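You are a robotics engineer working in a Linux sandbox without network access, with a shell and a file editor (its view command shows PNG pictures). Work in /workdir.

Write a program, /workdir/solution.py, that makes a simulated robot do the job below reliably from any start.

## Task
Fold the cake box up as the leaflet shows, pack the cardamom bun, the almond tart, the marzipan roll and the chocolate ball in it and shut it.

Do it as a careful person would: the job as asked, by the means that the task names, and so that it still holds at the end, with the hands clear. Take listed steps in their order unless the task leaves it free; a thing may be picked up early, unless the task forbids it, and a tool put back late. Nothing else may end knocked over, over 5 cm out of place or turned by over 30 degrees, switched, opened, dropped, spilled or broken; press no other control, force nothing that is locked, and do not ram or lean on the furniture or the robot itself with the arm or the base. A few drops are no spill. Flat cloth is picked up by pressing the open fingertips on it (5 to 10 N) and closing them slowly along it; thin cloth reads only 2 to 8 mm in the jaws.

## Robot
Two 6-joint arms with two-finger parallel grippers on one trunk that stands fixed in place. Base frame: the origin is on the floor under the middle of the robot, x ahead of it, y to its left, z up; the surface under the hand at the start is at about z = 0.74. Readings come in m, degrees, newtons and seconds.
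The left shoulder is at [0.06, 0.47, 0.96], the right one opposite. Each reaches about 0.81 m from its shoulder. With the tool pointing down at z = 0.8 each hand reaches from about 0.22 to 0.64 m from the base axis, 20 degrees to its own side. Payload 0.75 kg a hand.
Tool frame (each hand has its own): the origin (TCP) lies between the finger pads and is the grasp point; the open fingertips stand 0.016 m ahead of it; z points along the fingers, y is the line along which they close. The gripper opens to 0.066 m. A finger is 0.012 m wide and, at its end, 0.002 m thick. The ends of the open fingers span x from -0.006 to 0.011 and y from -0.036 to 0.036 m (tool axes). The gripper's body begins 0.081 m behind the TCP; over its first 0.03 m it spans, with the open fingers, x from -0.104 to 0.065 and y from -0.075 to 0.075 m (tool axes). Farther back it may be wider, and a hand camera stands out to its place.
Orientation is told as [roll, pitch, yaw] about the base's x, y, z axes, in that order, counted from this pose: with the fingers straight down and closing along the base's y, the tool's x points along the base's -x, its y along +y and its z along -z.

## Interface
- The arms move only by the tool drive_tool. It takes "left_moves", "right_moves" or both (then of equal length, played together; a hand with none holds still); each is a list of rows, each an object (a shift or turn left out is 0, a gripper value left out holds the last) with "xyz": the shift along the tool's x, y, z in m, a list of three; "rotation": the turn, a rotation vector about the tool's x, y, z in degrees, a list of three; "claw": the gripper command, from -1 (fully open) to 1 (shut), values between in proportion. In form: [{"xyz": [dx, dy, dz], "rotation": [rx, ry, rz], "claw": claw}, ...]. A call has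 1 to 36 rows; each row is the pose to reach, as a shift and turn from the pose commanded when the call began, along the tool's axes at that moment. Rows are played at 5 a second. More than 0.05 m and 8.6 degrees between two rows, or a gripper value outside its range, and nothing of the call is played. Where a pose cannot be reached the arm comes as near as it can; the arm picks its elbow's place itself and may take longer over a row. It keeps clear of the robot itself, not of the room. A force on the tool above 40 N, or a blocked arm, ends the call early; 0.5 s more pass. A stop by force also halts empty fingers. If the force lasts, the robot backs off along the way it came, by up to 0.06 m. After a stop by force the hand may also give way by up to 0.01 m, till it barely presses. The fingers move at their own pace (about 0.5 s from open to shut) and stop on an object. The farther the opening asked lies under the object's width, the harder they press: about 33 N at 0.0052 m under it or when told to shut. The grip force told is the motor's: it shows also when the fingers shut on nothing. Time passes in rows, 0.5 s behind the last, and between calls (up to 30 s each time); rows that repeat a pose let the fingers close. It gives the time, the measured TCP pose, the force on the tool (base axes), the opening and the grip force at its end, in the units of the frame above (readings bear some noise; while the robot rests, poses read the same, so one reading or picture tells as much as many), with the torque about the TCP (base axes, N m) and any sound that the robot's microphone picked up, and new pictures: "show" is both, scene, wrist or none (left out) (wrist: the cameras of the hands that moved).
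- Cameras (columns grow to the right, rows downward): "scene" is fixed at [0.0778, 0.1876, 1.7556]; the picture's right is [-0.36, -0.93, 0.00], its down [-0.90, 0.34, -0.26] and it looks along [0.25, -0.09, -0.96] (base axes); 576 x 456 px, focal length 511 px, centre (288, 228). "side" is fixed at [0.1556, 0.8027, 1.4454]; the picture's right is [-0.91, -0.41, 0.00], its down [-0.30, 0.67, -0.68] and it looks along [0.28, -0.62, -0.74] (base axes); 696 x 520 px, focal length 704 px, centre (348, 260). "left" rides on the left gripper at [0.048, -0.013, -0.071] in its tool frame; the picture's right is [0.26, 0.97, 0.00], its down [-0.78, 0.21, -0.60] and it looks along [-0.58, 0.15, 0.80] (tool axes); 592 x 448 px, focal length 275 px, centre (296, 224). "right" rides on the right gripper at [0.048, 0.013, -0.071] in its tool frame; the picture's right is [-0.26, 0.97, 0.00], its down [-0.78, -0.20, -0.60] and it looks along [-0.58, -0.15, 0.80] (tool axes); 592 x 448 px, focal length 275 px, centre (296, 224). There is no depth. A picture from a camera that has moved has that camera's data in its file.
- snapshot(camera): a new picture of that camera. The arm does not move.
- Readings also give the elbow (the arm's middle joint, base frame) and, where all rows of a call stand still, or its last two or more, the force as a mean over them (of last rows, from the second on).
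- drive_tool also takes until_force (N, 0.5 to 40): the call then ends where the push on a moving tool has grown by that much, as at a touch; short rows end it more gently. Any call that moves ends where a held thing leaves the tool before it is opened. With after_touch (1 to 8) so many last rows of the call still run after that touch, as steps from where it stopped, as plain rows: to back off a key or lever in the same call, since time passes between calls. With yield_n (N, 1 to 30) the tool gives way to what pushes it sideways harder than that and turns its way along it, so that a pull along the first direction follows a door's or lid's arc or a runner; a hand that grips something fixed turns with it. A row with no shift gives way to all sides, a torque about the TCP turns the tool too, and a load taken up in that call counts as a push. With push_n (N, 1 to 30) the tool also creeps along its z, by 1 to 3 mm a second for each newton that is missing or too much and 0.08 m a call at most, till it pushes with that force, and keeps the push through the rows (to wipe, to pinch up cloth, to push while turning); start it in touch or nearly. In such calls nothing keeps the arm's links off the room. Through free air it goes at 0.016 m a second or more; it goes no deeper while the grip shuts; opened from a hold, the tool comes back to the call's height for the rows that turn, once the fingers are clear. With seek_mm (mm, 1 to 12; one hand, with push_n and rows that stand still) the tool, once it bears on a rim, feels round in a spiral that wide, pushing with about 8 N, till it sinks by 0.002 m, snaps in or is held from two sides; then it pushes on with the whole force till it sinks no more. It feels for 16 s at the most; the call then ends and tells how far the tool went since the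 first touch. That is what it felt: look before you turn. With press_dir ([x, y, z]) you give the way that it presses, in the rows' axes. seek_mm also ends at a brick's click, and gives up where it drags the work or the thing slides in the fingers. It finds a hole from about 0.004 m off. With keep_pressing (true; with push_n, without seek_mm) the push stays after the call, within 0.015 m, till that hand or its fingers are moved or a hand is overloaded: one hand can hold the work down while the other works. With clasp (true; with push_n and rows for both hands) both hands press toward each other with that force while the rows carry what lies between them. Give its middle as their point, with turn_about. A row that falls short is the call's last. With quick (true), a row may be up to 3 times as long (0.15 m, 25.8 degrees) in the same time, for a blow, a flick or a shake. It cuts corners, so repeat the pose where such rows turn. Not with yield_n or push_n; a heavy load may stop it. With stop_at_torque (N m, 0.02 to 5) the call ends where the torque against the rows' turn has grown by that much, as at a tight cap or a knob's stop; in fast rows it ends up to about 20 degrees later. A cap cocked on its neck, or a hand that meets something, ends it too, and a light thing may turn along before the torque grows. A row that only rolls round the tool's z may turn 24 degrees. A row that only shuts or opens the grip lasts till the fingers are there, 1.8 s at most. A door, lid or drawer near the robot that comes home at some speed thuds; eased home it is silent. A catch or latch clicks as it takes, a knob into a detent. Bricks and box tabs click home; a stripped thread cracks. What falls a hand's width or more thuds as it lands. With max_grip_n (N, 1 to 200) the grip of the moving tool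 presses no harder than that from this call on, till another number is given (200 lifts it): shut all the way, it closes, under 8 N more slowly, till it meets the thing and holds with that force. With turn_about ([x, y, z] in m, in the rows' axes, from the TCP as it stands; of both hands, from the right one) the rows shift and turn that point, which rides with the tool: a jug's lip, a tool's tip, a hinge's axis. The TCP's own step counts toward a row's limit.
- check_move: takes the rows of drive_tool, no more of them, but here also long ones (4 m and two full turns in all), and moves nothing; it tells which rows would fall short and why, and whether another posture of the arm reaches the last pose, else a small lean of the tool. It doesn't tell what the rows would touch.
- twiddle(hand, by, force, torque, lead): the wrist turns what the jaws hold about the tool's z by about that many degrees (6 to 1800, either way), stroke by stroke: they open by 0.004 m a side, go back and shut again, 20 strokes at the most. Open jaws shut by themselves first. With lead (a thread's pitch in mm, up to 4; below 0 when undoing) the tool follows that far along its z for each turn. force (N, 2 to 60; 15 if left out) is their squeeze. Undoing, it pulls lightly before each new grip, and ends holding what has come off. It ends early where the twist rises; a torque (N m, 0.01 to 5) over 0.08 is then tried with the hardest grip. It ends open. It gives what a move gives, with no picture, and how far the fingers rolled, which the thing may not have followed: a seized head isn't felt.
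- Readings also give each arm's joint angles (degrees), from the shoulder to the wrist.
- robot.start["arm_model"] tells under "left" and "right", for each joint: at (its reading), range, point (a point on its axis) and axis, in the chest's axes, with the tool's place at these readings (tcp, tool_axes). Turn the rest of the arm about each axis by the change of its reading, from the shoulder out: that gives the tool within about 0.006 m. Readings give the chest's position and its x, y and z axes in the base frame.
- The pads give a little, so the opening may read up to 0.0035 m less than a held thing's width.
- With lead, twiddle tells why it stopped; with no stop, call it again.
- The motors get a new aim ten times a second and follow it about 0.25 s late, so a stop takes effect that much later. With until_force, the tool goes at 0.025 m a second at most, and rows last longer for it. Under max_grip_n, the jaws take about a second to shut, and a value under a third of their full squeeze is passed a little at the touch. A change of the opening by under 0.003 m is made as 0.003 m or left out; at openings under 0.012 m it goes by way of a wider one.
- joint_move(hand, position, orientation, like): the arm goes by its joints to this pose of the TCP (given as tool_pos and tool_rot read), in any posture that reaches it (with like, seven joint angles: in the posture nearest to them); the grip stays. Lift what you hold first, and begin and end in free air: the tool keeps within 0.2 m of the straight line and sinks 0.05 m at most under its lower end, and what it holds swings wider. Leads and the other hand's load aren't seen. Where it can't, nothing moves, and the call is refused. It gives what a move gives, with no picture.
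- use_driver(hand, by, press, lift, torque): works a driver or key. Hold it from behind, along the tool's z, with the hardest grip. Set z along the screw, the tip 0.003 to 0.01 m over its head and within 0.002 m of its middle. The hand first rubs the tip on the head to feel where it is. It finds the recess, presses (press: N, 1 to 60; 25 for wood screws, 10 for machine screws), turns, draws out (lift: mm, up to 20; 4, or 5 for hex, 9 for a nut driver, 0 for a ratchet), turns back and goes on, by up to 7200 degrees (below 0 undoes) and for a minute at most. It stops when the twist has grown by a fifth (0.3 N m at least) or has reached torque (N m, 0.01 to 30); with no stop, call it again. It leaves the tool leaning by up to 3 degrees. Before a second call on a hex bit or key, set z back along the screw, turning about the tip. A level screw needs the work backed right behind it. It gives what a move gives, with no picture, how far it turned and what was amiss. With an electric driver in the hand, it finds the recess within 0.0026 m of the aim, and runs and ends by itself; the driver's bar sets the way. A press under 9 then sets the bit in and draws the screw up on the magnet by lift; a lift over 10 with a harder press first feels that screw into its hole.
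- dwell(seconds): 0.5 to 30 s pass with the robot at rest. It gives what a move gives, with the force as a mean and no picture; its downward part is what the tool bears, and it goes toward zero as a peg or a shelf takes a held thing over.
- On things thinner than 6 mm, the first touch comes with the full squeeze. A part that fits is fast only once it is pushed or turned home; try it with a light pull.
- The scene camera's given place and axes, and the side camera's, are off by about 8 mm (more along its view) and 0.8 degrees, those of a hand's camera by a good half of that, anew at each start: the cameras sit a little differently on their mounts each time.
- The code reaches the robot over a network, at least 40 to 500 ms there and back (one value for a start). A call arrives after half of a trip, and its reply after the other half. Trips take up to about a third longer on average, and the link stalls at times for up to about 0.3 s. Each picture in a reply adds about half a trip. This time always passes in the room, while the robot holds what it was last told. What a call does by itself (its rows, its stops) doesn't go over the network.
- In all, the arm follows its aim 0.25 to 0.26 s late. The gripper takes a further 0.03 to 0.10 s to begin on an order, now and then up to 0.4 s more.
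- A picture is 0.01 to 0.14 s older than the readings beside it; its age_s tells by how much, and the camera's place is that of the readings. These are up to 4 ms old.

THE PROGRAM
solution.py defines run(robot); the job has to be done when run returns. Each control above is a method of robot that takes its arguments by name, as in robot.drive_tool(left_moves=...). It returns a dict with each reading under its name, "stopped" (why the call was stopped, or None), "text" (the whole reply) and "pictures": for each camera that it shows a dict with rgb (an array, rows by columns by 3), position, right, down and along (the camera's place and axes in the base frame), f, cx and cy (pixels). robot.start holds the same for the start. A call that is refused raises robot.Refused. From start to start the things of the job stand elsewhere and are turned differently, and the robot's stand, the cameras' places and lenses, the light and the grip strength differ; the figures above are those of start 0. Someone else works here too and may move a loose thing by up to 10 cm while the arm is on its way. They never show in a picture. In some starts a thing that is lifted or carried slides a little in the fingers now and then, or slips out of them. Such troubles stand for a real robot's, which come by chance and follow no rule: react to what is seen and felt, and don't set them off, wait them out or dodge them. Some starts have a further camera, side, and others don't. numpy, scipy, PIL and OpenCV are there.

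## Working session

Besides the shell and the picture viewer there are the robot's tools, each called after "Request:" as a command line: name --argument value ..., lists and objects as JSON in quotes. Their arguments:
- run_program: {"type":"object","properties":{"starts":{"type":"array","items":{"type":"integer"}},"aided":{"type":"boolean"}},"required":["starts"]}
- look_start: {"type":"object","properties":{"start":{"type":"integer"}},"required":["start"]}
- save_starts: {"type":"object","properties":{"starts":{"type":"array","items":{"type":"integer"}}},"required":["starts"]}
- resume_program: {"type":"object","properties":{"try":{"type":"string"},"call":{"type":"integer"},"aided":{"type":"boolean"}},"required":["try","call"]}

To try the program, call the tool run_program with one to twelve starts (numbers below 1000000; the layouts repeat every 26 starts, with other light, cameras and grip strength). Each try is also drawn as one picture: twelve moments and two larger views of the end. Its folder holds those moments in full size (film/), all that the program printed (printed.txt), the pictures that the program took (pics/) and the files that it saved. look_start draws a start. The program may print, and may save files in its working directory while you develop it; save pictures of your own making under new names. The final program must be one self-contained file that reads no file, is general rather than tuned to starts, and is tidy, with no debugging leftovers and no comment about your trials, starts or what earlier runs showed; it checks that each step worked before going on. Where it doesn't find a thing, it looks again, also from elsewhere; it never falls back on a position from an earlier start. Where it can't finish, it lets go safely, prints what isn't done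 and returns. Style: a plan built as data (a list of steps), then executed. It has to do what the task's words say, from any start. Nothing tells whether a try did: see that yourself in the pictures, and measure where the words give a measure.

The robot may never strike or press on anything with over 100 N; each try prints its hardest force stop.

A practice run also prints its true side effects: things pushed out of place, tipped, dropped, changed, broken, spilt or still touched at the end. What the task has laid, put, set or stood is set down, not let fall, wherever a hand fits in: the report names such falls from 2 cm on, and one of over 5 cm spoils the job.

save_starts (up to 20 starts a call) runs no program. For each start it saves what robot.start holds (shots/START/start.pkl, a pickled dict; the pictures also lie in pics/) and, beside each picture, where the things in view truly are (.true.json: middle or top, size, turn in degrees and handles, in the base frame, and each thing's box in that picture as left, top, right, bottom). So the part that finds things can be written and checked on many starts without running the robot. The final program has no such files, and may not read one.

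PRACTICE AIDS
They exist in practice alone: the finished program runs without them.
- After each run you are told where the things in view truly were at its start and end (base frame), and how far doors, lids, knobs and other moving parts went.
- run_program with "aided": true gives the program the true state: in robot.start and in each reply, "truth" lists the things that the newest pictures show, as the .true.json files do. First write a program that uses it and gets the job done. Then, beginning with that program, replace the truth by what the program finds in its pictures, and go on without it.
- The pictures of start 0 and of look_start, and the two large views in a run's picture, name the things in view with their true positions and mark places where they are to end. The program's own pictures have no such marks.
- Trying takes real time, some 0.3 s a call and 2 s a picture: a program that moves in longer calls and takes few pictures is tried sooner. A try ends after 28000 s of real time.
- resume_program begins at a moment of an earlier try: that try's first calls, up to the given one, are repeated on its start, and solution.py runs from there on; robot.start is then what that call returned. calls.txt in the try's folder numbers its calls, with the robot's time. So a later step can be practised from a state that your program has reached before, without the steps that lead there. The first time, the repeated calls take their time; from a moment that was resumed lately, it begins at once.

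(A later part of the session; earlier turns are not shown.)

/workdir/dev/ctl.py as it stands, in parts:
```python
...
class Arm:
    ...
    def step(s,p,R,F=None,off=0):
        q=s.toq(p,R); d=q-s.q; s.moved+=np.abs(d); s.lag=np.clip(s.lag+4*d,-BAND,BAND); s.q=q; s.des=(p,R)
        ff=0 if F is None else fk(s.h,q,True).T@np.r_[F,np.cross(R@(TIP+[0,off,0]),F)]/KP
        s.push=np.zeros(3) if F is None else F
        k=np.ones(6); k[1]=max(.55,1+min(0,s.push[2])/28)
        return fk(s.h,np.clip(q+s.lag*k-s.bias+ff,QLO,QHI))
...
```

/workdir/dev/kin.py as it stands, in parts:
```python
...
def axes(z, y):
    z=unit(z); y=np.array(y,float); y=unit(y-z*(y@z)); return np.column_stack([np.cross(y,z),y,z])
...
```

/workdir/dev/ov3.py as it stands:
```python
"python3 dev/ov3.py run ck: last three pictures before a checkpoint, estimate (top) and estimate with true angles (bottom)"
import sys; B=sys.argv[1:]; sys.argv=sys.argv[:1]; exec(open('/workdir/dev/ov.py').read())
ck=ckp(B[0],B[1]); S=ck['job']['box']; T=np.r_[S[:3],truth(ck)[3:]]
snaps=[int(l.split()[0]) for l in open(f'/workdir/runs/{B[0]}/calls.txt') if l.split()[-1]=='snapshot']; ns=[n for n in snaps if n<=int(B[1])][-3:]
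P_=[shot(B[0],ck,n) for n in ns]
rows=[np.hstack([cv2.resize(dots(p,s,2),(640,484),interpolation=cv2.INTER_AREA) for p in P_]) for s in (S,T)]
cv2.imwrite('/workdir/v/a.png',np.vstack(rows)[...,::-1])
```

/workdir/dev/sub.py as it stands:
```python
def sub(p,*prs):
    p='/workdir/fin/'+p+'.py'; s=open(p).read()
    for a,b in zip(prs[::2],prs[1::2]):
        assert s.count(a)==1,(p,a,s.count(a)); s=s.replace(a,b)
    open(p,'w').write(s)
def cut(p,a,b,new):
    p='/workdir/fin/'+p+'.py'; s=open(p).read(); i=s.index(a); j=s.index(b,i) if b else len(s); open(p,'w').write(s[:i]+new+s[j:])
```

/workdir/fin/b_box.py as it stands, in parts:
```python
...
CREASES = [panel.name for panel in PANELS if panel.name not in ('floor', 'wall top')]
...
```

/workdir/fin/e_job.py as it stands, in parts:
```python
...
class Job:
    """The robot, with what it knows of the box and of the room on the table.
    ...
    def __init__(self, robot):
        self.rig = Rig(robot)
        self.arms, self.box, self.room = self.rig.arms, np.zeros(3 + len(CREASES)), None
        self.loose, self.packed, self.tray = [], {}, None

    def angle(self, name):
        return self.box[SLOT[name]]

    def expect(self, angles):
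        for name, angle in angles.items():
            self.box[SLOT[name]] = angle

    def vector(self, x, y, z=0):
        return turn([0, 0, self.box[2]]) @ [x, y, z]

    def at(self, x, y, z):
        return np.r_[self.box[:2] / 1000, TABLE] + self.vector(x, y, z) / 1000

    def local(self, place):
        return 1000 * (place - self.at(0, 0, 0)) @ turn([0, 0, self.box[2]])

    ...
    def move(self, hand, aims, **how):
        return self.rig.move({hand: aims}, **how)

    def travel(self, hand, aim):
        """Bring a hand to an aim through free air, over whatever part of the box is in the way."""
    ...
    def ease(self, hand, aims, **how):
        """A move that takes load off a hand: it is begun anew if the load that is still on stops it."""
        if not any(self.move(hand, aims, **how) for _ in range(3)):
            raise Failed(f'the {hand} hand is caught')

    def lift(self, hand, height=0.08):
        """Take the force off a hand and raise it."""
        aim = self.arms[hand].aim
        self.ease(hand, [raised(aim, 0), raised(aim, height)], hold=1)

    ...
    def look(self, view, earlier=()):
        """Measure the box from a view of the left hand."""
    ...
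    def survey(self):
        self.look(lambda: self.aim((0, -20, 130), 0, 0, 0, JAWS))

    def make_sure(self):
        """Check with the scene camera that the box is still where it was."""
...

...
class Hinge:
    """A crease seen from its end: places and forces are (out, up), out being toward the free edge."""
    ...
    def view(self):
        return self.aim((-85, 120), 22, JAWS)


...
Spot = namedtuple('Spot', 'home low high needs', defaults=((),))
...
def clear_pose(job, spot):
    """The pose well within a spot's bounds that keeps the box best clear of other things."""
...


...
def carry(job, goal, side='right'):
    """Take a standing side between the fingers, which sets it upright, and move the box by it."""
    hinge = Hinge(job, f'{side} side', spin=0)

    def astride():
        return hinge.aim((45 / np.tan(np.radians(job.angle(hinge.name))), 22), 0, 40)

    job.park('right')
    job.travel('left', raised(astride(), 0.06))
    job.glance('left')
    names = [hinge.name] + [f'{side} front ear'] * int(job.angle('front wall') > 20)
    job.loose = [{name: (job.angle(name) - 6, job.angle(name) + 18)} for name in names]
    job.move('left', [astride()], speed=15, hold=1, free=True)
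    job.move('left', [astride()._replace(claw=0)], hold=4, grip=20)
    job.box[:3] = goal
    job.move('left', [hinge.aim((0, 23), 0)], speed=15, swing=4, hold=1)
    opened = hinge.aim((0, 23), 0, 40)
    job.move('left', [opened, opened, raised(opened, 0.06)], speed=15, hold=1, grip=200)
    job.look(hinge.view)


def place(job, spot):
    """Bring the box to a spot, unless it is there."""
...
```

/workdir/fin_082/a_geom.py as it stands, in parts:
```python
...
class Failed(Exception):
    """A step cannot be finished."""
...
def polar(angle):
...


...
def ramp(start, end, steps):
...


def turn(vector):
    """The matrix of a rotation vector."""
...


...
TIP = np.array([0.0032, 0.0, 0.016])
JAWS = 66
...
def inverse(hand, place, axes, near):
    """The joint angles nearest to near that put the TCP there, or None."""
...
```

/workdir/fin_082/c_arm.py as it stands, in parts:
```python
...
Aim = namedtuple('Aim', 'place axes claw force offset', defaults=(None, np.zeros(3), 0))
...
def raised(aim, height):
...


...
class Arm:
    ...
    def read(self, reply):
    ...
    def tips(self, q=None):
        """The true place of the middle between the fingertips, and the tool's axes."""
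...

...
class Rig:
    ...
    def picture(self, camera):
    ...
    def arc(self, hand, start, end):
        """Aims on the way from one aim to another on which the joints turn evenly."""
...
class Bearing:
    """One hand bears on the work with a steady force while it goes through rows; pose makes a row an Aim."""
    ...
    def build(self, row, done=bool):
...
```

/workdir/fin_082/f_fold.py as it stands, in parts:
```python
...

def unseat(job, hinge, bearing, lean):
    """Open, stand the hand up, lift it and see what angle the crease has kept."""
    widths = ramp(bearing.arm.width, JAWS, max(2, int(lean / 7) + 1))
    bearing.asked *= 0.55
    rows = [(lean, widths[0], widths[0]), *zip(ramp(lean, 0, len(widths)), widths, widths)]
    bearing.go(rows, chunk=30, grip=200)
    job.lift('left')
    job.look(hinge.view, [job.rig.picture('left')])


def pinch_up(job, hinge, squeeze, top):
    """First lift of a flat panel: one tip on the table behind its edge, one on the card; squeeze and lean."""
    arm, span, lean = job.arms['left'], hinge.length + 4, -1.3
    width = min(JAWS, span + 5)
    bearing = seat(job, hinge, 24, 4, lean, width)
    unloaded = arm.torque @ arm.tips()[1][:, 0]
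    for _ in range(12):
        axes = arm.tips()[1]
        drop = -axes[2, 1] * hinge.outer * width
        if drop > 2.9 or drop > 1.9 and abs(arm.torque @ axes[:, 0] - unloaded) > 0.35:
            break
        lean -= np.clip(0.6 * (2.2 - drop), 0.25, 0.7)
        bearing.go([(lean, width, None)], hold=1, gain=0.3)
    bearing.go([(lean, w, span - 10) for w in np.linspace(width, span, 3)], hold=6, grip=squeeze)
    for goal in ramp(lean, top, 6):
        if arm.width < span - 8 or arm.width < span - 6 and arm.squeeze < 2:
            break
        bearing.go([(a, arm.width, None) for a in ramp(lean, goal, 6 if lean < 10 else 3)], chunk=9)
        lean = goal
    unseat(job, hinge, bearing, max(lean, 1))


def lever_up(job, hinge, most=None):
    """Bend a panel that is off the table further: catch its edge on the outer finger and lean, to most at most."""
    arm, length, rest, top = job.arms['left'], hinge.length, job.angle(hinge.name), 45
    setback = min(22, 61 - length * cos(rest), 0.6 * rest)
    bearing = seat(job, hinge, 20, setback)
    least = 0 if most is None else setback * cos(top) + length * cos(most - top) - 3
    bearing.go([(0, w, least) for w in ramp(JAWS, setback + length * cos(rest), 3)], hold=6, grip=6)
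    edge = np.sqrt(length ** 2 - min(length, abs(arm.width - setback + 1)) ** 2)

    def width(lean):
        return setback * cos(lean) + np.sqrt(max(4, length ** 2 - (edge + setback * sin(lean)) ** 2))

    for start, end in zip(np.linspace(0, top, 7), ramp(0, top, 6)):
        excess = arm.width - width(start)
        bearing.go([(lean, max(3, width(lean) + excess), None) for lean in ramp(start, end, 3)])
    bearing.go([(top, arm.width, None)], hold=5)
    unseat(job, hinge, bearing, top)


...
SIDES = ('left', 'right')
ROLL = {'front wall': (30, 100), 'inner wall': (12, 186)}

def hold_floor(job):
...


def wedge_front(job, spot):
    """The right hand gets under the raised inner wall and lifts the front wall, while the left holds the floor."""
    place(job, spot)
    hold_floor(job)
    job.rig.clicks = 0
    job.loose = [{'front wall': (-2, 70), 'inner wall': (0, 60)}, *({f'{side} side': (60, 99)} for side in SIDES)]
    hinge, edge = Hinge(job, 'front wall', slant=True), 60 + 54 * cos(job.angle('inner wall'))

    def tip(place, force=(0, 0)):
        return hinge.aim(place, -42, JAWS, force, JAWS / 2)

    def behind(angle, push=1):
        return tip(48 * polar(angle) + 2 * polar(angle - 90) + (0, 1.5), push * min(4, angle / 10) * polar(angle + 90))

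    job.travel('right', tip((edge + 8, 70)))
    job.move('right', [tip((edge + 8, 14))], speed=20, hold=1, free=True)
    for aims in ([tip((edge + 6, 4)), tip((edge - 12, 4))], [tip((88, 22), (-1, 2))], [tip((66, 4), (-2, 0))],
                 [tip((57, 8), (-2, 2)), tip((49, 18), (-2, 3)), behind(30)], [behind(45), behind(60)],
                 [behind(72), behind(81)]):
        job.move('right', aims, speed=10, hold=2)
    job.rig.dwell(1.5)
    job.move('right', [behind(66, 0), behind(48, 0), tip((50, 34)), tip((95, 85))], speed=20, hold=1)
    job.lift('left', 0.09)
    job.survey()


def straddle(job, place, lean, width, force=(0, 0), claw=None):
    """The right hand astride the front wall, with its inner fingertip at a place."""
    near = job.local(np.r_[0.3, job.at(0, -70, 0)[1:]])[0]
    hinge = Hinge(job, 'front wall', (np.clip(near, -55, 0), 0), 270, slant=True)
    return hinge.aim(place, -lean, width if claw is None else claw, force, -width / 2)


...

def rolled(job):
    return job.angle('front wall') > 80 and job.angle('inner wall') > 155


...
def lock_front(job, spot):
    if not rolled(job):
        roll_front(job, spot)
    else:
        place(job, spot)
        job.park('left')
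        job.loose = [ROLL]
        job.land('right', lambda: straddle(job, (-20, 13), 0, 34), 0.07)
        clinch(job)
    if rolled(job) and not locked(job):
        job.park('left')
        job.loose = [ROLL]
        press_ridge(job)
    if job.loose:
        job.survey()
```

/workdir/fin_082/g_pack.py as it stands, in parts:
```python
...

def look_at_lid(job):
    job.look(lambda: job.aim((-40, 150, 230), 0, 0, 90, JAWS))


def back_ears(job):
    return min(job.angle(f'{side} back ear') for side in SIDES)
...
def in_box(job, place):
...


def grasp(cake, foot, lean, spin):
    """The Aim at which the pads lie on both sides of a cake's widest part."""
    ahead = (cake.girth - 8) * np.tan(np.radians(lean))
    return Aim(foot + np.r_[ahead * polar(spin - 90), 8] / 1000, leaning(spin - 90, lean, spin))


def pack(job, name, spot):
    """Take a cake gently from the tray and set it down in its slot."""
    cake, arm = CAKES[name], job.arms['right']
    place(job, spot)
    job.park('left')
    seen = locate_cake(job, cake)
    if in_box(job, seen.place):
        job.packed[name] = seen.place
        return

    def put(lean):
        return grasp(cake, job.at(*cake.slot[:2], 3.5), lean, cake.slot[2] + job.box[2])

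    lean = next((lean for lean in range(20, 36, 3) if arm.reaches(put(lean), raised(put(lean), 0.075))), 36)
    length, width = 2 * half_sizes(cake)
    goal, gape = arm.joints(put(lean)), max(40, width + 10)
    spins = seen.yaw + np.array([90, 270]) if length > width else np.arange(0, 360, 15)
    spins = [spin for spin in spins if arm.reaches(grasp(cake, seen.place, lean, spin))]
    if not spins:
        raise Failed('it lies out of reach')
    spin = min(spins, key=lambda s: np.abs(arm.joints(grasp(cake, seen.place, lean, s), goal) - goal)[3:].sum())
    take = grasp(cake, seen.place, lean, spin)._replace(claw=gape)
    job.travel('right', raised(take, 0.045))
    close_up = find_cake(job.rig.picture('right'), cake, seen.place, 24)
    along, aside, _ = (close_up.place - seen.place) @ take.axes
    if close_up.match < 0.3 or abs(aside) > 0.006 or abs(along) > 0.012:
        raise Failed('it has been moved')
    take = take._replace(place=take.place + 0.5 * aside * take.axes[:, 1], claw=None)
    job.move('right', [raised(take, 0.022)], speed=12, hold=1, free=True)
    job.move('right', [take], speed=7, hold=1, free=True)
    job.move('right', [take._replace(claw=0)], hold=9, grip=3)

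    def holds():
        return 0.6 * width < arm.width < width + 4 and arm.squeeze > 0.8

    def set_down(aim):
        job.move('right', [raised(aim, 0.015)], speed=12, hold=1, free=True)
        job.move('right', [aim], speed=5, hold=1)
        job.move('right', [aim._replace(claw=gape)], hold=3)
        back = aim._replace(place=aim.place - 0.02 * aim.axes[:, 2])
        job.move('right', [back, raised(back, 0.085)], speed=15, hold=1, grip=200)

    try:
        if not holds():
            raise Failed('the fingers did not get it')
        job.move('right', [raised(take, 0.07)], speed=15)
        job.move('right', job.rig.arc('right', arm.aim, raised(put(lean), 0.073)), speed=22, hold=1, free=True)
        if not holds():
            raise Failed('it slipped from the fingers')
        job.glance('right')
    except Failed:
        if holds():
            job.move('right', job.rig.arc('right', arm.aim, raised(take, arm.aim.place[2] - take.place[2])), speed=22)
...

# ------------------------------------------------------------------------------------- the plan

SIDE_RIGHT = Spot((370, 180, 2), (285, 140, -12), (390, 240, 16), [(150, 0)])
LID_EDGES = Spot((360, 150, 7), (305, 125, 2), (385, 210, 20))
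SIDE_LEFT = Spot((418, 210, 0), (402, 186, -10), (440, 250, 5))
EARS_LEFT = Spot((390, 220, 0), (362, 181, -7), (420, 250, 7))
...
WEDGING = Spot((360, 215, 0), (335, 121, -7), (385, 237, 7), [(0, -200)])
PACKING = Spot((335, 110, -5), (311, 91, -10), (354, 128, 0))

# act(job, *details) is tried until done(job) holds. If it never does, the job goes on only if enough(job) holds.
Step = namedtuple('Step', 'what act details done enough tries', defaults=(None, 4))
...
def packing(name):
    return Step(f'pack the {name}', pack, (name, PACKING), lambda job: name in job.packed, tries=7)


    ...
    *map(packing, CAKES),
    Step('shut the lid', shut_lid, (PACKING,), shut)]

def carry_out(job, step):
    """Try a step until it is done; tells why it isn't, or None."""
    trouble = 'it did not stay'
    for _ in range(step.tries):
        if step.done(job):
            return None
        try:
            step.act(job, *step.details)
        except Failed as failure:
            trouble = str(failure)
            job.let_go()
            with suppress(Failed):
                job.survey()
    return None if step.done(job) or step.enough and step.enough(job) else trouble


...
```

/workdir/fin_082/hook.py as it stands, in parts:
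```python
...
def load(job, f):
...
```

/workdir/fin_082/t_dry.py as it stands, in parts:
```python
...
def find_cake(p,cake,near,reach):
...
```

```bash
cd /workdir; cat > /tmp/e2.py <<'E'
exec(open('/workdir/dev/sub.py').read())
sub('e_job','''        return self.aim((-85, 120), 22, JAWS)
''','''        aim = self.aim((-85, 120), 22, JAWS)
        return aim._replace(place=aim.place + self.job.vector(0, 0.06 * ('wing' in self.name)))
''',
'self.loose, self.packed, self.tray = [], {}, None','self.loose, self.sighted, self.packed, self.tray = [], {}, set(), None')
cut('f_fold','def unseat','def pinch_up','''def unseat(job, hinge, bearing):
    """Open, stand the hand up, lift it and see what angle the crease has kept."""
    for _ in range(4):
        lean = max(1, np.degrees(np.arcsin(bearing.arm.aim.axes[2, 1] * hinge.outer)))
        widths = ramp(bearing.arm.width, JAWS, max(2, int(lean / 7) + 1))
        bearing.asked *= 0.55
        rows = [(lean, widths[0], widths[0]), *zip(ramp(lean, 0, len(widths)), widths, widths)]
        if job.move('left', bearing.aims(rows), speed=40, swing=8.01, grip=200):
            break
    job.lift('left')
    job.look(hinge.view, [job.rig.picture('left')])


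''')
sub('f_fold','unseat(job, hinge, bearing, max(lean, 1))','unseat(job, hinge, bearing)',
'''hold=5)
    unseat(job, hinge, bearing, top)''','''hold=5)
    unseat(job, hinge, bearing)''',
'''grip=200)
    unseat(job, hinge, bearing, top)''','''grip=200)
    unseat(job, hinge, bearing)''',
"ROLL = {'front wall': (30, 100), 'inner wall': (12, 186)}","ROLL = {'front wall': (44, 100), 'inner wall': (12, 186)}",
"    job.rig.clicks = 0\n","")
cut('f_fold','def straddle','def rolled','''def straddle(job, place, lean, width, force=(0, 0), claw=None, finger=-1):
    """The right hand astride the front wall, with its inner (-1) or outer (1) fingertip at a place."""
    near = job.local(np.r_[0.305, job.at(0, -70, 0)[1:]])[0]
    hinge = Hinge(job, 'front wall', (np.clip(near, -55, 0), 0), 270, slant=True)
    return hinge.aim(place, -lean, width if claw is None else claw, force, finger * width / 2)


def clinch(job):
    """Squeeze the doubled wall and slide the fingers down it, which drags its tabs into their slots."""
    arm, level = job.arms['right'], 17

    def height():
        return job.local(arm.tips()[0])[2]

    def clicked():
        return job.rig.clicks >= 2

    for squeeze, force in ((12, 23), (15, 27), (9, 23)):
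        while height() < 10 and level < 28:
            level += 3
            job.ease('right', [straddle(job, (-12, level), 0, 15)], speed=6, hold=4, grip=200)
        job.move('right', [straddle(job, (-8, level), 0, 9, claw=0)], speed=8, hold=4, grip=200)
        if arm.width > 20 or clicked():
            break
        job.move('right', [arm.aim], hold=4, grip=squeeze)
        lower = straddle(job, (-8, height() - 1), 0, 9, claw=0)
        with suppress(Unreachable):
            Bearing(job.rig, 'right', force, lambda _: lower).build(None, clicked)
        job.ease('right', [raised(arm.aim, 0)] * 2, hold=1)
        if clicked():
            job.expect({'front wall': 90, 'inner wall': 180, 'left front ear': 90, 'right front ear': 90})
            job.loose = []
            break
    aim, gape = raised(arm.aim, 0), 40 if clicked() else JAWS
    job.ease('right', [aim._replace(claw=w) for w in (14, 22, 22, 22, 40, gape, gape)] + [raised(aim, 0.1)], hold=1,
             grip=200)


def roll_front(job, spot):
    """Push the front wall upright and the inner wall over it and down."""
    if job.angle('left side') < 86:
        place(job, Spot((360, 180, 0), (345, 90, -10), (400, 245, 10)))
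        carry(job, job.box[:3].copy(), 'left')
    carry(job, clear_pose(job, spot))
    place(job, spot)
    hold_floor(job)
    tip, job.loose, job.rig.clicks = partial(straddle, job), [ROLL], 0

    def pushing(wall, bend, lean, width=None, force=4, gap=0):
        """The inner fingertip is on the inner wall; with no width given, the outer one is behind the front wall."""
        reach, slope = np.interp(bend, (90, 120, 155), (28, 36, 46)), wall + bend
        top = 53.2 * polar(wall)
        spot = top + 6.7 * polar(wall + min(90, 0.65 * (bend - 20))) + reach * polar(slope)
        gap += 3.5 + (52 - reach) * np.tan(np.radians(np.clip(113 - lean - slope, 0, 40)))
        spot += gap * polar(slope - 90)
        if width is None:
            jaws, out = polar(-lean), polar(wall - 90)
            width = max((top + 2 * out - spot) @ jaws, (2 - spot @ out) / (jaws @ out))
        return tip(spot + (0, 1.5), lean, width, force * polar(min(slope + 90, wall + 185)))

    def behind(wall, lean=40, width=JAWS, force=2, gap=2):
        """The outer fingertip is on the front wall."""
        return tip(42 * polar(wall) + gap * polar(wall - 90), lean, width, force * polar(wall + 90), finger=1)

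    wall, bend = job.angle('front wall'), job.angle('inner wall')
    if bend < 70:
        start = pushing(wall, bend, 30, 0, 0, 20)
        above = raised(start, 0.06)
        stages = [([pushing(wall + 5, bend + 3, 30, 0, 1), pushing(max(70, wall), bend + 12, 30, 0, 3),
                    pushing(85, max(55, bend + 20), 30, 0)], None),
                  ([pushing(87, max(70, bend + 22), 27, 30), pushing(88, 90, 22)], None)]
    else:
        start = behind(wall, force=0, gap=12)
        above = start._replace(place=start.place - 0.06 * start.axes[:, 2])
        stages = [([behind(wall + 10), behind(74), behind(84)], None),
                  ([behind(86, 35, 58), behind(87, 30, 50), behind(87, 25, 42), pushing(88, 95, 20)], None)]
    stages += [([pushing(89, 105, 17), pushing(89, 120, 12)], 14),
               ([pushing(89, 135, 7, force=5), pushing(89, 150, 3, force=6)], None),
               ([tip((-25, 17), 0, 29)], None), ([tip((-20, 17), 0, 22, claw=0)], 15),
               ([tip((-15, 17), 0, 17, claw=0)], 22)]
    job.travel('right', above)
    job.move('right', [start], speed=20, hold=1, free=True)
    job.expect({'front wall': 52, 'inner wall': 107})
    for aims, grip in stages:
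        job.move('right', aims, speed=8, hold=4, grip=grip)
    clinch(job)
    job.lift('left', 0.09)
    look_at_roll(job)


def look_at_roll(job):
    """The front wall stays upright only while the inner wall is down behind it."""
    job.survey()
    if rolled(job):
        job.expect({'inner wall': 180})


''')
sub('f_fold',"return job.angle('front wall') > 80 and job.angle('inner wall') > 155","return job.angle('front wall') > 80",
'''    if job.loose:
        job.survey()
''','''    if job.loose:
        look_at_roll(job)
''')
sub('g_pack','''    ahead = (cake.girth - 8) * np.tan(np.radians(lean))
    return Aim(foot + np.r_[ahead * polar(spin - 90), 8] / 1000''','''    ahead = (cake.girth - 6) * np.tan(np.radians(lean))
    return Aim(foot + np.r_[ahead * polar(spin - 90), 6] / 1000''',
'''        job.packed[name] = seen.place
        return
''','''        job.packed.add(name)
        return
    at_rest = np.linalg.norm(seen.place - job.sighted.get(name, 0)) < 0.004
    job.sighted[name] = seen.place
''',
'''    if close_up.match < 0.3 or abs(aside) > 0.006 or abs(along) > 0.012:
        raise Failed('it has been moved')
    take = take._replace(place=take.place + 0.5 * aside * take.axes[:, 1], claw=None)
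''','''    if close_up.match > 0.3 and abs(aside) < 0.006 and abs(along) < 0.012:
        take = take._replace(place=take.place + 0.5 * aside * take.axes[:, 1])
    elif not at_rest:
        raise Failed('it has been moved')
    job.make_sure()
''',
"SIDE_LEFT = ","SIDE_LEFT = ",
"LID_EDGES = Spot((360, 150, 7), (305, 125, 2), (385, 210, 20))","LID_EDGES = Spot((372, 150, 5), (338, 125, 0), (398, 205, 12))",
'''        if step.done(job):
            return None
''','''        if holds(step.done):
            return None
''',
'''    trouble = 'it did not stay'
''','''    def holds(check):
        return check and not job.loose and check(job)

    trouble = 'it did not stay'
''',
"return None if step.done(job) or step.enough and step.enough(job) else trouble","return None if holds(step.done) or holds(step.enough) else trouble")
cut('g_pack','''    try:
        if not holds():''','''# ------------------------------------------------------------------------------------- the plan''','''    def bring(aims, **how):
        job.move('right', aims, **how)
        if not holds():
            raise Failed('it slipped from the fingers')

    def level(end):
        way = job.rig.arc('right', arm.aim, end)
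        return [aim._replace(place=on) for aim, on in zip(way, ramp(arm.aim.place, end.place, len(way)))]

    gate = put(lean)._replace(place=put(lean).place - job.vector(0, cake.slot[1] + 135) / 1000)
    take = take._replace(claw=None)
    bring([take._replace(claw=0)], hold=9, grip=3)
    try:
        bring([raised(take, 0.043)], speed=12)
        bring(level(raised(gate, 0.043)), speed=25)
        bring([raised(gate, 0.072), raised(put(lean), 0.072)], speed=22)
    except Failed:
        if holds():
            job.move('right', level(raised(take, arm.aim.place[2] - take.place[2])), speed=22)
            set_down(take)
        raise
    set_down(put(lean))
    seen = find_cake(job.rig.picture('right'), cake, job.at(*cake.slot[:2], 3), 45)
    if seen.match > 0.25 and in_box(job, seen.place):
        job.packed.add(name)


''')
sub('g_pack',"    job.move('right', [take._replace(claw=0)], hold=9, grip=3)\n\n    def holds","\n    def holds")
E
python3 /tmp/e2.py; sed -n '/^def pack(/,/^# ---/p' fin/g_pack.py; cat fin/t_dry.py
```

```text
def pack(job, name, spot):
    """Take a cake gently from the tray and set it down in its slot."""
    cake, arm = CAKES[name], job.arms['right']
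    place(job, spot)
    job.park('left')
    seen = locate_cake(job, cake)
    if in_box(job, seen.place):
        job.packed.add(name)
        return
    at_rest = np.linalg.norm(seen.place - job.sighted.get(name, 0)) < 0.004
    job.sighted[name] = seen.place

    def put(lean):
        return grasp(cake, job.at(*cake.slot[:2], 3.5), lean, cake.slot[2] + job.box[2])

    lean = next((lean for lean in range(20, 36, 3) if arm.reaches(put(lean), raised(put(lean), 0.075))), 36)
    length, width = 2 * half_sizes(cake)
    goal, gape = arm.joints(put(lean)), max(40, width + 10)
    spins = seen.yaw + np.array([90, 270]) if length > width else np.arange(0, 360, 15)
    spins = [spin for spin in spins if arm.reaches(grasp(cake, seen.place, lean, spin))]
    if not spins:
        raise Failed('it lies out of reach')
    spin = min(spins, key=lambda s: np.abs(arm.joints(grasp(cake, seen.place, lean, s), goal) - goal)[3:].sum())
    take = grasp(cake, seen.place, lean, spin)._replace(claw=gape)
    job.travel('right', raised(take, 0.045))
    close_up = find_cake(job.rig.picture('right'), cake, seen.place, 24)
    along, aside, _ = (close_up.place - seen.place) @ take.axes
    if close_up.match > 0.3 and abs(aside) < 0.006 and abs(along) < 0.012:
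        take = take._replace(place=take.place + 0.5 * aside * take.axes[:, 1])
    elif not at_rest:
        raise Failed('it has been moved')
    job.make_sure()
    job.move('right', [raised(take, 0.022)], speed=12, hold=1, free=True)
    job.move('right', [take], speed=7, hold=1, free=True)

    def holds():
        return 0.6 * width < arm.width < width + 4 and arm.squeeze > 0.8

    def set_down(aim):
        job.move('right', [raised(aim, 0.015)], speed=12, hold=1, free=True)
        job.move('right', [aim], speed=5, hold=1)
        job.move('right', [aim._replace(claw=gape)], hold=3)
        back = aim._replace(place=aim.place - 0.02 * aim.axes[:, 2])
        job.move('right', [back, raised(back, 0.085)], speed=15, hold=1, grip=200)

    def bring(aims, **how):
        job.move('right', aims, **how)
        if not holds():
            raise Failed('it slipped from the fingers')

    def level(end):
        way = job.rig.arc('right', arm.aim, end)
        return [aim._replace(place=on) for aim, on in zip(way, ramp(arm.aim.place, end.place, len(way)))]

    gate = put(lean)._replace(place=put(lean).place - job.vector(0, cake.slot[1] + 135) / 1000)
    take = take._replace(claw=None)
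    bring([take._replace(claw=0)], hold=9, grip=3)
    try:
        bring([raised(take, 0.043)], speed=12)
        bring(level(raised(gate, 0.043)), speed=25)
        bring([raised(gate, 0.072), raised(put(lean), 0.072)], speed=22)
    except Failed:
        if holds():
            job.move('right', level(raised(take, arm.aim.place[2] - take.place[2])), speed=22)
            set_down(take)
        raise
    set_down(put(lean))
    seen = find_cake(job.rig.picture('right'), cake, job.at(*cake.slot[:2], 3), 45)
    if seen.match > 0.25 and in_box(job, seen.place):
        job.packed.add(name)


# ------------------------------------------------------------------------------------- the plan
"dry run of the final program on a perfect arm with faked sight: python3 fin/t_dry.py x y yaw"
import os,sys,tempfile,numpy as np
src=''.join(open(f'/workdir/fin/{n}.py').read() for n in ('a_geom','b_box','c_arm','d_find','e_job','f_fold','g_pack','hook'))
os.chdir(tempfile.mkdtemp()); G={'__name__':'solution'}; exec(compile(src,'solution.py','exec'),G); g=type('g',(),G)
X=[float(v) for v in sys.argv[1:4]] or [380,140,0]
class Fake:
    def __init__(s):
        s.t=0; s.w={'left':.066,'right':.066}; s.q={}; s.cmd={}; s.seen=set()
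        for h,p in (('left',[.3185,.1558,1.03]),('right',[.389,-.15,.98])):
            s.q[h]=G['inverse'](h,np.array(p),G['DOWNWARD'],np.array([0,0,1.4,0,1.5,0])); s.cmd[h]=G['forward'](h,s.q[h])
        s.start=s.rd(); s.start['pictures']={c:{'rgb':np.zeros((4,4,3),'u1')} for c in ('scene','left','right')}
    def rd(s):
        r={'time_s':round(s.t,1),'text':'','stopped':None}
        for h in s.q:
            q=s.q[h]
            if G['JOB']: q=G['JOB'].arms[h].drive.q if s.use is None or h not in s.use else s.use[h]
            p,R=G['forward'](h,q); q=np.degrees(q*G['JOINT_SIGN'][h])
            r.update({h+'_tool_pos':p,h+'_tool_rot':G['Rotation'].from_matrix(R@G['DOWNWARD'].T).as_euler('xyz',degrees=True),h+'_joint angles':[q[0],q[1],0,*q[2:]],
                      h+'_ft_force':[0,0,-G['JOB'].arms[h].drive.aim.force[2] if G['JOB'] else 0],h+'_ft_torque':[0,0,0],h+'_width':s.w[h],h+'_finger_force':3*bool(s.w[h]>0 and s.held)})
        return r
    use=None; held=0
    def drive_tool(s,**k):
        rows=sys._getframe(2).f_locals['rows']; src=sys._getframe(2).f_locals['source']; s.use={h:d.q for h,d in rows[src[-1]].items()}
        for row in rows[:src[-1]+1]:
            for h,d in row.items():
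                q=np.degrees(d.q); p=d.aim.place
                m=[n for n,c in (('q2',q[1]>67),('q5',abs(q[4])<10),('q4',abs(q[3])>165),('q6',abs(q[5])>168),('q3',q[2]<22),('plate',p[0]<(.275 if d.aim.force[2]<-5 else .245) and p[2]<.9)) if c]
                key=(h,tuple(m),G['P'].step)
                if m and key not in s.seen: s.seen.add(key); G['log']('--- NEAR',m,h,np.round(p,3),np.round(q))
        for h in ('left','right'):
            assert len(k.get(h+'_moves',[]))<=36
            last=np.zeros(3),np.eye(3)
            for row in k.get(h+'_moves',[]):
                now=np.array(row['xyz']),G['turn'](row['rotation']); assert G['steps_between'](last,now,.05,8.6)==1; last=now
                if 'claw' in row: s.w[h]=max((1-row['claw'])*.033,s.held if h=='right' else .001)
        s.t+=.2*len(k.get('left_moves') or k.get('right_moves'))+.9; r=s.rd(); s.use=None; return r
    def check_move(s,**k): s.t+=.2; return {'text':''}
    def dwell(s,seconds): s.t+=seconds; return s.rd()
F=Fake(); G['Rig'].picture=lambda s,c:type('P',(),dict(camera=c))
def fit_box(p,state,free=(),shift=0,spin=0): return G['Fit'](state.copy(),None,.9,None)
G['_fit_box']=fit_box
def cal(job):
    job.box[:3]=X; job.park('left','right'); state=job.box.copy()
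    for hand,views in G['CALIBRATION_VIEWS'].items():
        job.box[:3]=np.clip(state[:3],(330,100,-10),(400,200 if hand=='left' else 150,10))
        for v in views:
            with G['suppress'](G['Unreachable']): job.travel(hand,job.aim(*v,66))
        job.park(hand)
    job.box=state; job.room=np.full(G['GRID'].shape[:2],100,'f4')
G['PLAN'][0]=G['PLAN'][0]._replace(act=cal); S=G['SLOT']
def after(n,f):
    o=G[n]
    def w(job,*a,**k): o(job,*a,**k); f(job,*a,**k)
    G[n]=w
    for i,s in enumerate(G['PLAN']):
        if s.act is o: G['PLAN'][i]=s._replace(act=w)
def setv(job,**k):
    for n,v in k.items(): job.box[S[n.replace('_',' ')]]=v
after('pinch_up',lambda j,h,*a:setv(j,**{h.name:12}))
after('lever_up',lambda j,h,*a:setv(j,**{h.name:j.angle(h.name)+24}))
after('fold_over',lambda j,h,*a:setv(j,**{h.name:88}))
after('swing_ear',lambda j,s,e:setv(j,**{f'{s} {e} ear':80,f'{s} side':76}))
after('wedge_front',lambda j,*a:setv(j,front_wall=42,inner_wall=16))
after('flatten_ears',lambda j,*a:setv(j,left_back_ear=88,right_back_ear=88))
after('press_ridge',lambda j:setattr(j.rig,'clicks',2))
after('carry',lambda j,goal,side='right':setv(j,**{side+' side':min(88 if j.angle(side+" side")>73 else 66,j.angle(side+" side")+14)}))
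TR=np.array([float(v) for v in sys.argv[4:6]] or [.40,-.22])
def find_cake(p,cake,near,reach):
    F.held=2*G['half_sizes'](cake)[1]/1000
    return G['Sighting'](.8,near if reach<50 else np.r_[TR,.744],float(sys.argv[6]) if len(sys.argv)>6 else 30.)
G['_find_cake']=find_cake
G['run'](F)
print(''.join(l for l in open('log.txt') if l.startswith(('--- FAILED','--- NEAR','=== CRASH','Trace','  File','    ')) or 'Error' in l or l.startswith('=== STEP') and '-v' in os.environ.get('V','')),end='')
print('dry',round(F.t),'s',G['P'].n,'calls',os.getcwd())
```

```bash
cd /workdir; for d in runs/082_*; do awk -v d=$(basename $d) '/^=== STEP/{st=$3} /FIT/&&/.s.\]/&&/.l./{for(i=1;i<=NF;i++)if($i=="match")m=$(i+1); if(m<0.7&&m>0.2&&$(0)~/\] 10 /)o=o" "st":"m"@"$2} END{print d,o}' $d/log.txt | cut -c1-200; done; python3 dev/ov3.py 082_start142 1379
```

```text
082_start130  14:0.64@1799
082_start133  4:0.61@1720 14:0.48@2384 14:0.45@2391 14:0.45@2398 14:0.43@2405 14:0.48@2427 14:0.27@2434 14:0.24@2442 14:0.26@2449 14:0.62@2456 14:0.57@2471 14:0.57@2479 14:0.57@2494 14:0.66@2502
082_start136  2:0.22@1113 7:0.53@1766
082_start138  3:0.67@579 8:0.21@1163
082_start139  2:0.69@618
082_start142  14:0.40@1372
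082_start143  8:0.24@1038 17:0.60@1539
082_start144  2:0.25@831 2:0.68@880 6:0.57@1481
082_start148  6:0.61@1257 6:0.67@1318 7:0.50@1438 14:0.68@1859 14:0.66@1937 14:0.68@2007
082_start150  14:0.40@2865 14:0.63@2888
082_start151  14:0.52@2307 14:0.52@2335 14:0.29@2351 14:0.48@2358 14:0.44@2365 14:0.50@2372 14:0.50@2379 14:0.51@2386 14:0.38@2402 14:0.34@2409 14:0.37@2416 14:0.50@2423 14:0.52@2430
082_start154  14:0.45@1538 14:0.40@1612 14:0.34@1686 14:0.23@1761
```

View /workdir/v/a.png

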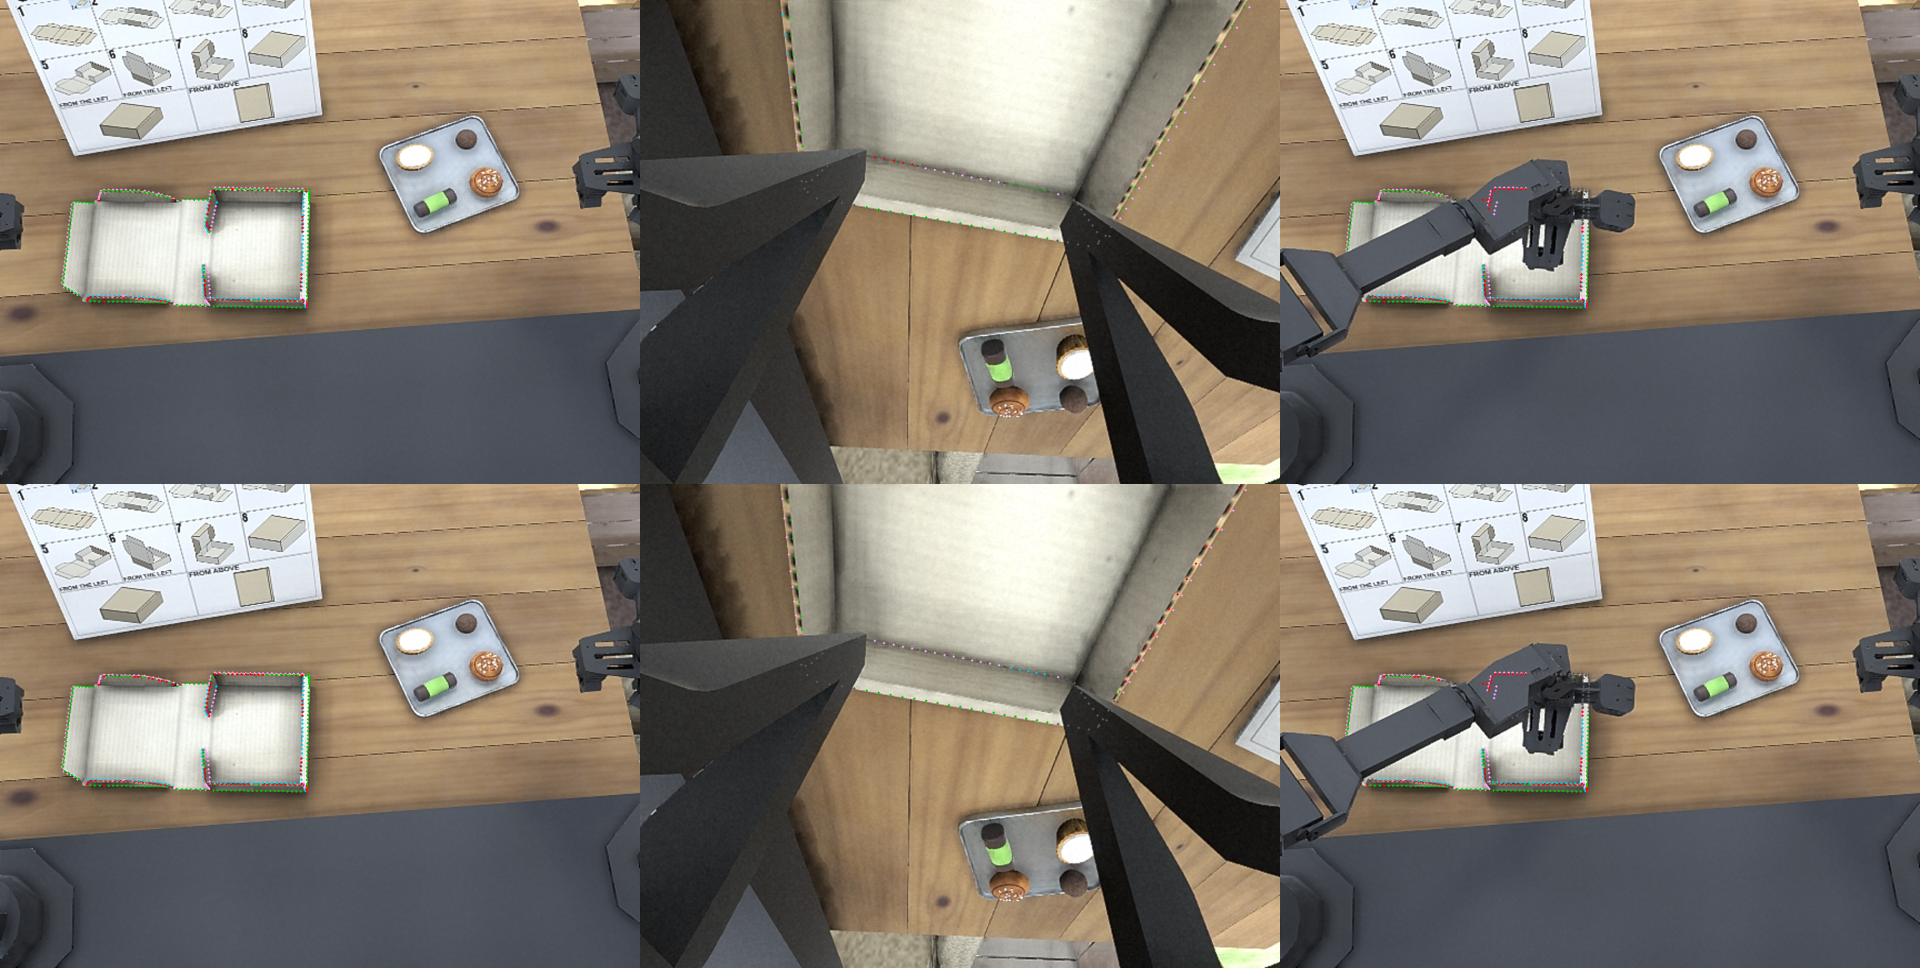

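```bash
cd /workdir; cat > /tmp/e3.py <<'E'
exec(open('/workdir/dev/sub.py').read())
sub('e_job','''        self.look(lambda: self.aim((0, -20, 130), 0, 0, 0, JAWS))
''','''        """Measure the whole box, from higher up once its lid is raised."""
        place, spin = ((-40, 150, 230), 90) if self.angle('back wall') > 10 else ((0, 35, 145), 0)
        self.look(lambda: self.aim(place, 0, 0, spin, JAWS))
''',
'''    hinge = Hinge(job, f'{side} side', spin=0)

    def astride():
        return hinge.aim((45 / np.tan(np.radians(job.angle(hinge.name))), 22), 0, 40)
''','''    hinge, height = Hinge(job, f'{side} side', spin=0), 36 if job.packed else 22

    def astride():
        return hinge.aim((45 / np.tan(np.radians(job.angle(hinge.name))), height), 0, 40)
''',
"[hinge.aim((0, 23), 0)]","[hinge.aim((0, height + 1), 0)]","opened = hinge.aim((0, 23), 0, 40)","opened = hinge.aim((0, height + 1), 0, 40)")
sub('f_fold',"job.expect({'front wall': 90, 'inner wall': 180, 'left front ear': 90, 'right front ear': 90})","job.expect(LOCKED)",
"ROLL = {","LOCKED = {'front wall': 90, 'inner wall': 180, 'left side': 90, 'right side': 90, 'left front ear': 90,\n          'right front ear': 90}\nROLL = {")
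s=open('/workdir/fin/g_pack.py').read()
s=s.replace('''def look_at_lid(job):
    job.look(lambda: job.aim((-40, 150, 230), 0, 0, 90, JAWS))


''','').replace('look_at_lid(job)','job.survey()')
open('/workdir/fin/g_pack.py','w').write(s)
sub('g_pack',"raised(put(lean), 0.072)], speed=22)","raised(put(lean), 0.072)], speed=22, hold=1, free=True)",
"(354, 128, 0))\n","(354, 128, 0))\nFILLED = Spot((335, 110, -5), (303, 80, -15), (362, 135, 5))\n",
"pack, (name, PACKING)","pack, (name, FILLED)","shut_lid, (PACKING,)","shut_lid, (FILLED,)")
E
python3 /tmp/e3.py; sed -i "s/^after('press_ridge'.*/after('press_ridge',lambda j:setattr(j.rig,'clicks',2)); _b=G['Bearing'].build\ndef bb(s,row,done=bool):\n    if sys._getframe(1).f_code.co_name=='clinch': G['CL']=G.get('CL',0)+1; s.rig.clicks=2*(G['CL']>3)\n    _b(s,row,done)\nG['Bearing'].build=bb/" fin/t_dry.py; python3 fin/t_dry.py 380 160 2 | cut -c1-200;  python3 fin/t_dry.py 300 60 -20 .45 -.15 100| cut -c1-200
```

```text
Could not roll the inner wall over and click it home: the right hand does not reach [ 0.31 -0.04  0.81].
Not done: roll the inner wall over and click it home; set the back ears square; raise the back wall and lid; pack the cardamom bun; pack the almond tart; pack the marzipan roll; pack the chocolate bal
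--- FAILED 1091 Unreachable the right hand does not reach [ 0.31 -0.04  0.81] joints<arc<travel<roll_front<lock_front
--- FAILED 1121 Unreachable the right hand does not reach [ 0.31 -0.04  0.81] joints<arc<travel<roll_front<lock_front
--- FAILED 1151 Unreachable the right hand does not reach [ 0.31 -0.04  0.81] joints<arc<travel<roll_front<lock_front
--- FAILED 1181 Unreachable the right hand does not reach [ 0.31 -0.04  0.81] joints<arc<travel<roll_front<lock_front
dry 1355 s 1187 calls /tmp/tmpjsrzz7eu
Could not roll the inner wall over and click it home: the right hand does not reach [ 0.31 -0.04  0.81].
Not done: roll the inner wall over and click it home; set the back ears square; raise the back wall and lid; pack the cardamom bun; pack the almond tart; pack the marzipan roll; pack the chocolate bal
--- NEAR ['q5'] left [0.442 0.383 0.744] [-17.  24. 128.  50.  10.  23.]
--- FAILED 1135 Unreachable the right hand does not reach [ 0.31 -0.04  0.81] joints<arc<travel<roll_front<lock_front
--- FAILED 1165 Unreachable the right hand does not reach [ 0.31 -0.04  0.81] joints<arc<travel<roll_front<lock_front
--- FAILED 1195 Unreachable the right hand does not reach [ 0.31 -0.04  0.81] joints<arc<travel<roll_front<lock_front
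--- FAILED 1225 Unreachable the right hand does not reach [ 0.31 -0.04  0.81] joints<arc<travel<roll_front<lock_front
dry 1403 s 1231 calls /tmp/tmpw4yx9epf
```

```bash
cd /workdir; cat > /tmp/q.py <<'E'
exec(''.join(open(f'/workdir/fin/{n}.py').read() for n in ('a_geom','b_box','c_arm','d_find','e_job','f_fold')))
j=Job.__new__(Job); j.box=np.zeros(3+len(CREASES))
for pose in ((335,110,-5),(311,91,-10),(354,128,0),(354,91,-10),(311,128,0)):
  j.box[:3]=pose; o=[]
  for lean,pl,f in ((0,(-8,17),-1),(30,(70,50),-1),(30,(75,110),-1),(35,(30,30),1),(35,(70,80),1),(40,(30,30),1),(40,(75,75),1)):
    a=straddle(j,pl,lean,66,finger=f); q=inverse('right',a.place-a.axes@(TIP+[0,a.offset/1000,0]),a.axes,np.array([0,0,1.4,0,1.5,0])); o.append(str(np.degrees(q[3:]).round().astype(int)) if q is not None else 'None')
  print(pose,*o)
E
python3 /tmp/q.py
```

```text
(335, 110, -5) [   0   64 -111] [  54   28 -173] [  43   35 -160] [  49   30 -161] [  47   33 -160] [  64   28 -177] [  62   31 -176]
(311, 91, -10) [   0   59 -107] [  61   23 -175] [  45   29 -158] [  54   25 -162] [  50   28 -159] [ 73  23 178] [  68   26 -179]
(354, 128, 0) [   0   67 -116] [  49   33 -172] [  41   39 -162] [  47   35 -161] [  45   38 -162] [  59   33 -175] [  58   36 -176]
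(354, 91, -10) [   0   61 -107] [  59   24 -173] [  44   30 -157] [  52   26 -160] [  49   29 -158] [  70   24 -179] [  66   26 -177]
(311, 128, 0) [   0   67 -116] [  49   33 -172] [  41   39 -162] [  47   35 -161] [  45   38 -162] [  59   33 -175] [  58   36 -176]
```

```bash
cd /workdir; python3 - <<'E'
import pickle,glob
d=pickle.load(open(sorted(glob.glob('shots/*/start.pkl'))[0],'rb'))
m=d['arm_model']['right']; print([j['range'] for j in (m['joints'] if 'joints' in m else m.values()) if isinstance(j,dict) and 'range' in j])
E
cat > /tmp/q.py <<'E'
exec(''.join(open(f'/workdir/fin/{n}.py').read() for n in ('a_geom','b_box','c_arm','d_find','e_job','f_fold')))
j=Job.__new__(Job); j.box=np.zeros(3+len(CREASES))
for extra in (0,-5,5):
 for pose in ((335,110,-5),(311,91,-10),(354,128,0),(354,91,-10),(311,91,0)):
  j.box[:3]=pose; o=[]
  for lean,pl,f,w in ((30,(85,50),-1,0),(30,(85,110),-1,0),(30,(-16,80),-1,0),(35,(35,26),1,66),(35,(70,75),1,66),(38,(35,26),1,66)):
    a=straddle(j,pl,lean,w,finger=f); ax=a.axes@turn([0,extra,0]); q=inverse('right',a.place-ax@(TIP+[0,a.offset/1000,0]),ax,np.array([0,0,1.4,0,1.5,0])); o.append(str(np.degrees(q[3:]).round().astype(int)) if q is not None else 'None')
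  print(extra,pose,*o, a.axes[:,2].round(2))
E
python3 /tmp/q.py
```

```text
[]
0 (335, 110, -5) [  48   30 -166] [  39   37 -154] [  32   39 -141] [  51   30 -163] [  48   33 -161] [  60   28 -172] [-0.07  0.62 -0.78]
0 (311, 91, -10) [  54   25 -166] [  40   32 -151] [  32   34 -138] [  56   24 -165] [  51   27 -160] [  68   23 -176] [-0.01  0.62 -0.78]
0 (354, 128, 0) [  45   35 -166] [  38   42 -157] [  32   44 -143] [  48   35 -163] [  46   38 -162] [  55   33 -171] [-0.12  0.61 -0.78]
0 (354, 91, -10) [  52   26 -164] [  39   33 -150] [  32   35 -137] [  54   25 -162] [  50   28 -159] [  65   24 -174] [-0.01  0.62 -0.78]
0 (311, 91, 0) [  49   34 -174] [  40   41 -163] [  35   41 -150] [  53   33 -172] [  49   37 -169] [  61   33 -180] [-0.12  0.61 -0.78]
-5 (335, 110, -5) [  49   37 -167] [  41   43 -157] [  36   45 -145] [  52   36 -165] [  50   40 -164] [  59   35 -173] [-0.07  0.62 -0.78]
-5 (311, 91, -10) [  54   32 -169] [  44   38 -156] [  38   39 -144] [  57   31 -167] [  53   34 -164] [  66   30 -176] [-0.01  0.62 -0.78]
-5 (354, 128, 0) [  46   42 -168] [  40   48 -159] [  35   50 -147] [  49   42 -164] [  47   45 -164] [  55   40 -171] [-0.12  0.61 -0.78]
-5 (354, 91, -10) [  53   32 -167] [  43   39 -155] [  37   41 -143] [  56   32 -165] [  52   35 -163] [  64   31 -174] [-0.01  0.62 -0.78]
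-5 (311, 91, 0) [  48   41 -174] [  42   48 -165] [  38   48 -153] [  53   40 -172] [  50   44 -170] [  59   40 -179] [-0.12  0.61 -0.78]
5 (335, 110, -5) [  47   24 -162] [  34   31 -149] [  26   34 -135] [  49   23 -160] [  45   26 -157] [  61   22 -172] [-0.07  0.62 -0.78]
5 (311, 91, -10) [  51   18 -162] [  34   26 -144] [  25   29 -130] [  53   18 -160] [  47   21 -155] [  69   16 -176] [-0.01  0.62 -0.78]
5 (354, 128, 0) [  44   28 -164] [  35   35 -153] [  27   38 -139] [  46   28 -161] [  44   31 -160] [  56   26 -171] [-0.12  0.61 -0.78]
5 (354, 91, -10) [  49   19 -160] [  33   27 -143] [  24   30 -129] [  51   19 -158] [  45   22 -153] [  66   17 -173] [-0.01  0.62 -0.78]
5 (311, 91, 0) [  49   28 -173] [  38   35 -160] [  31   35 -146] [  54   27 -171] [  49   30 -168] [ 64  26 179] [-0.12  0.61 -0.78]
```

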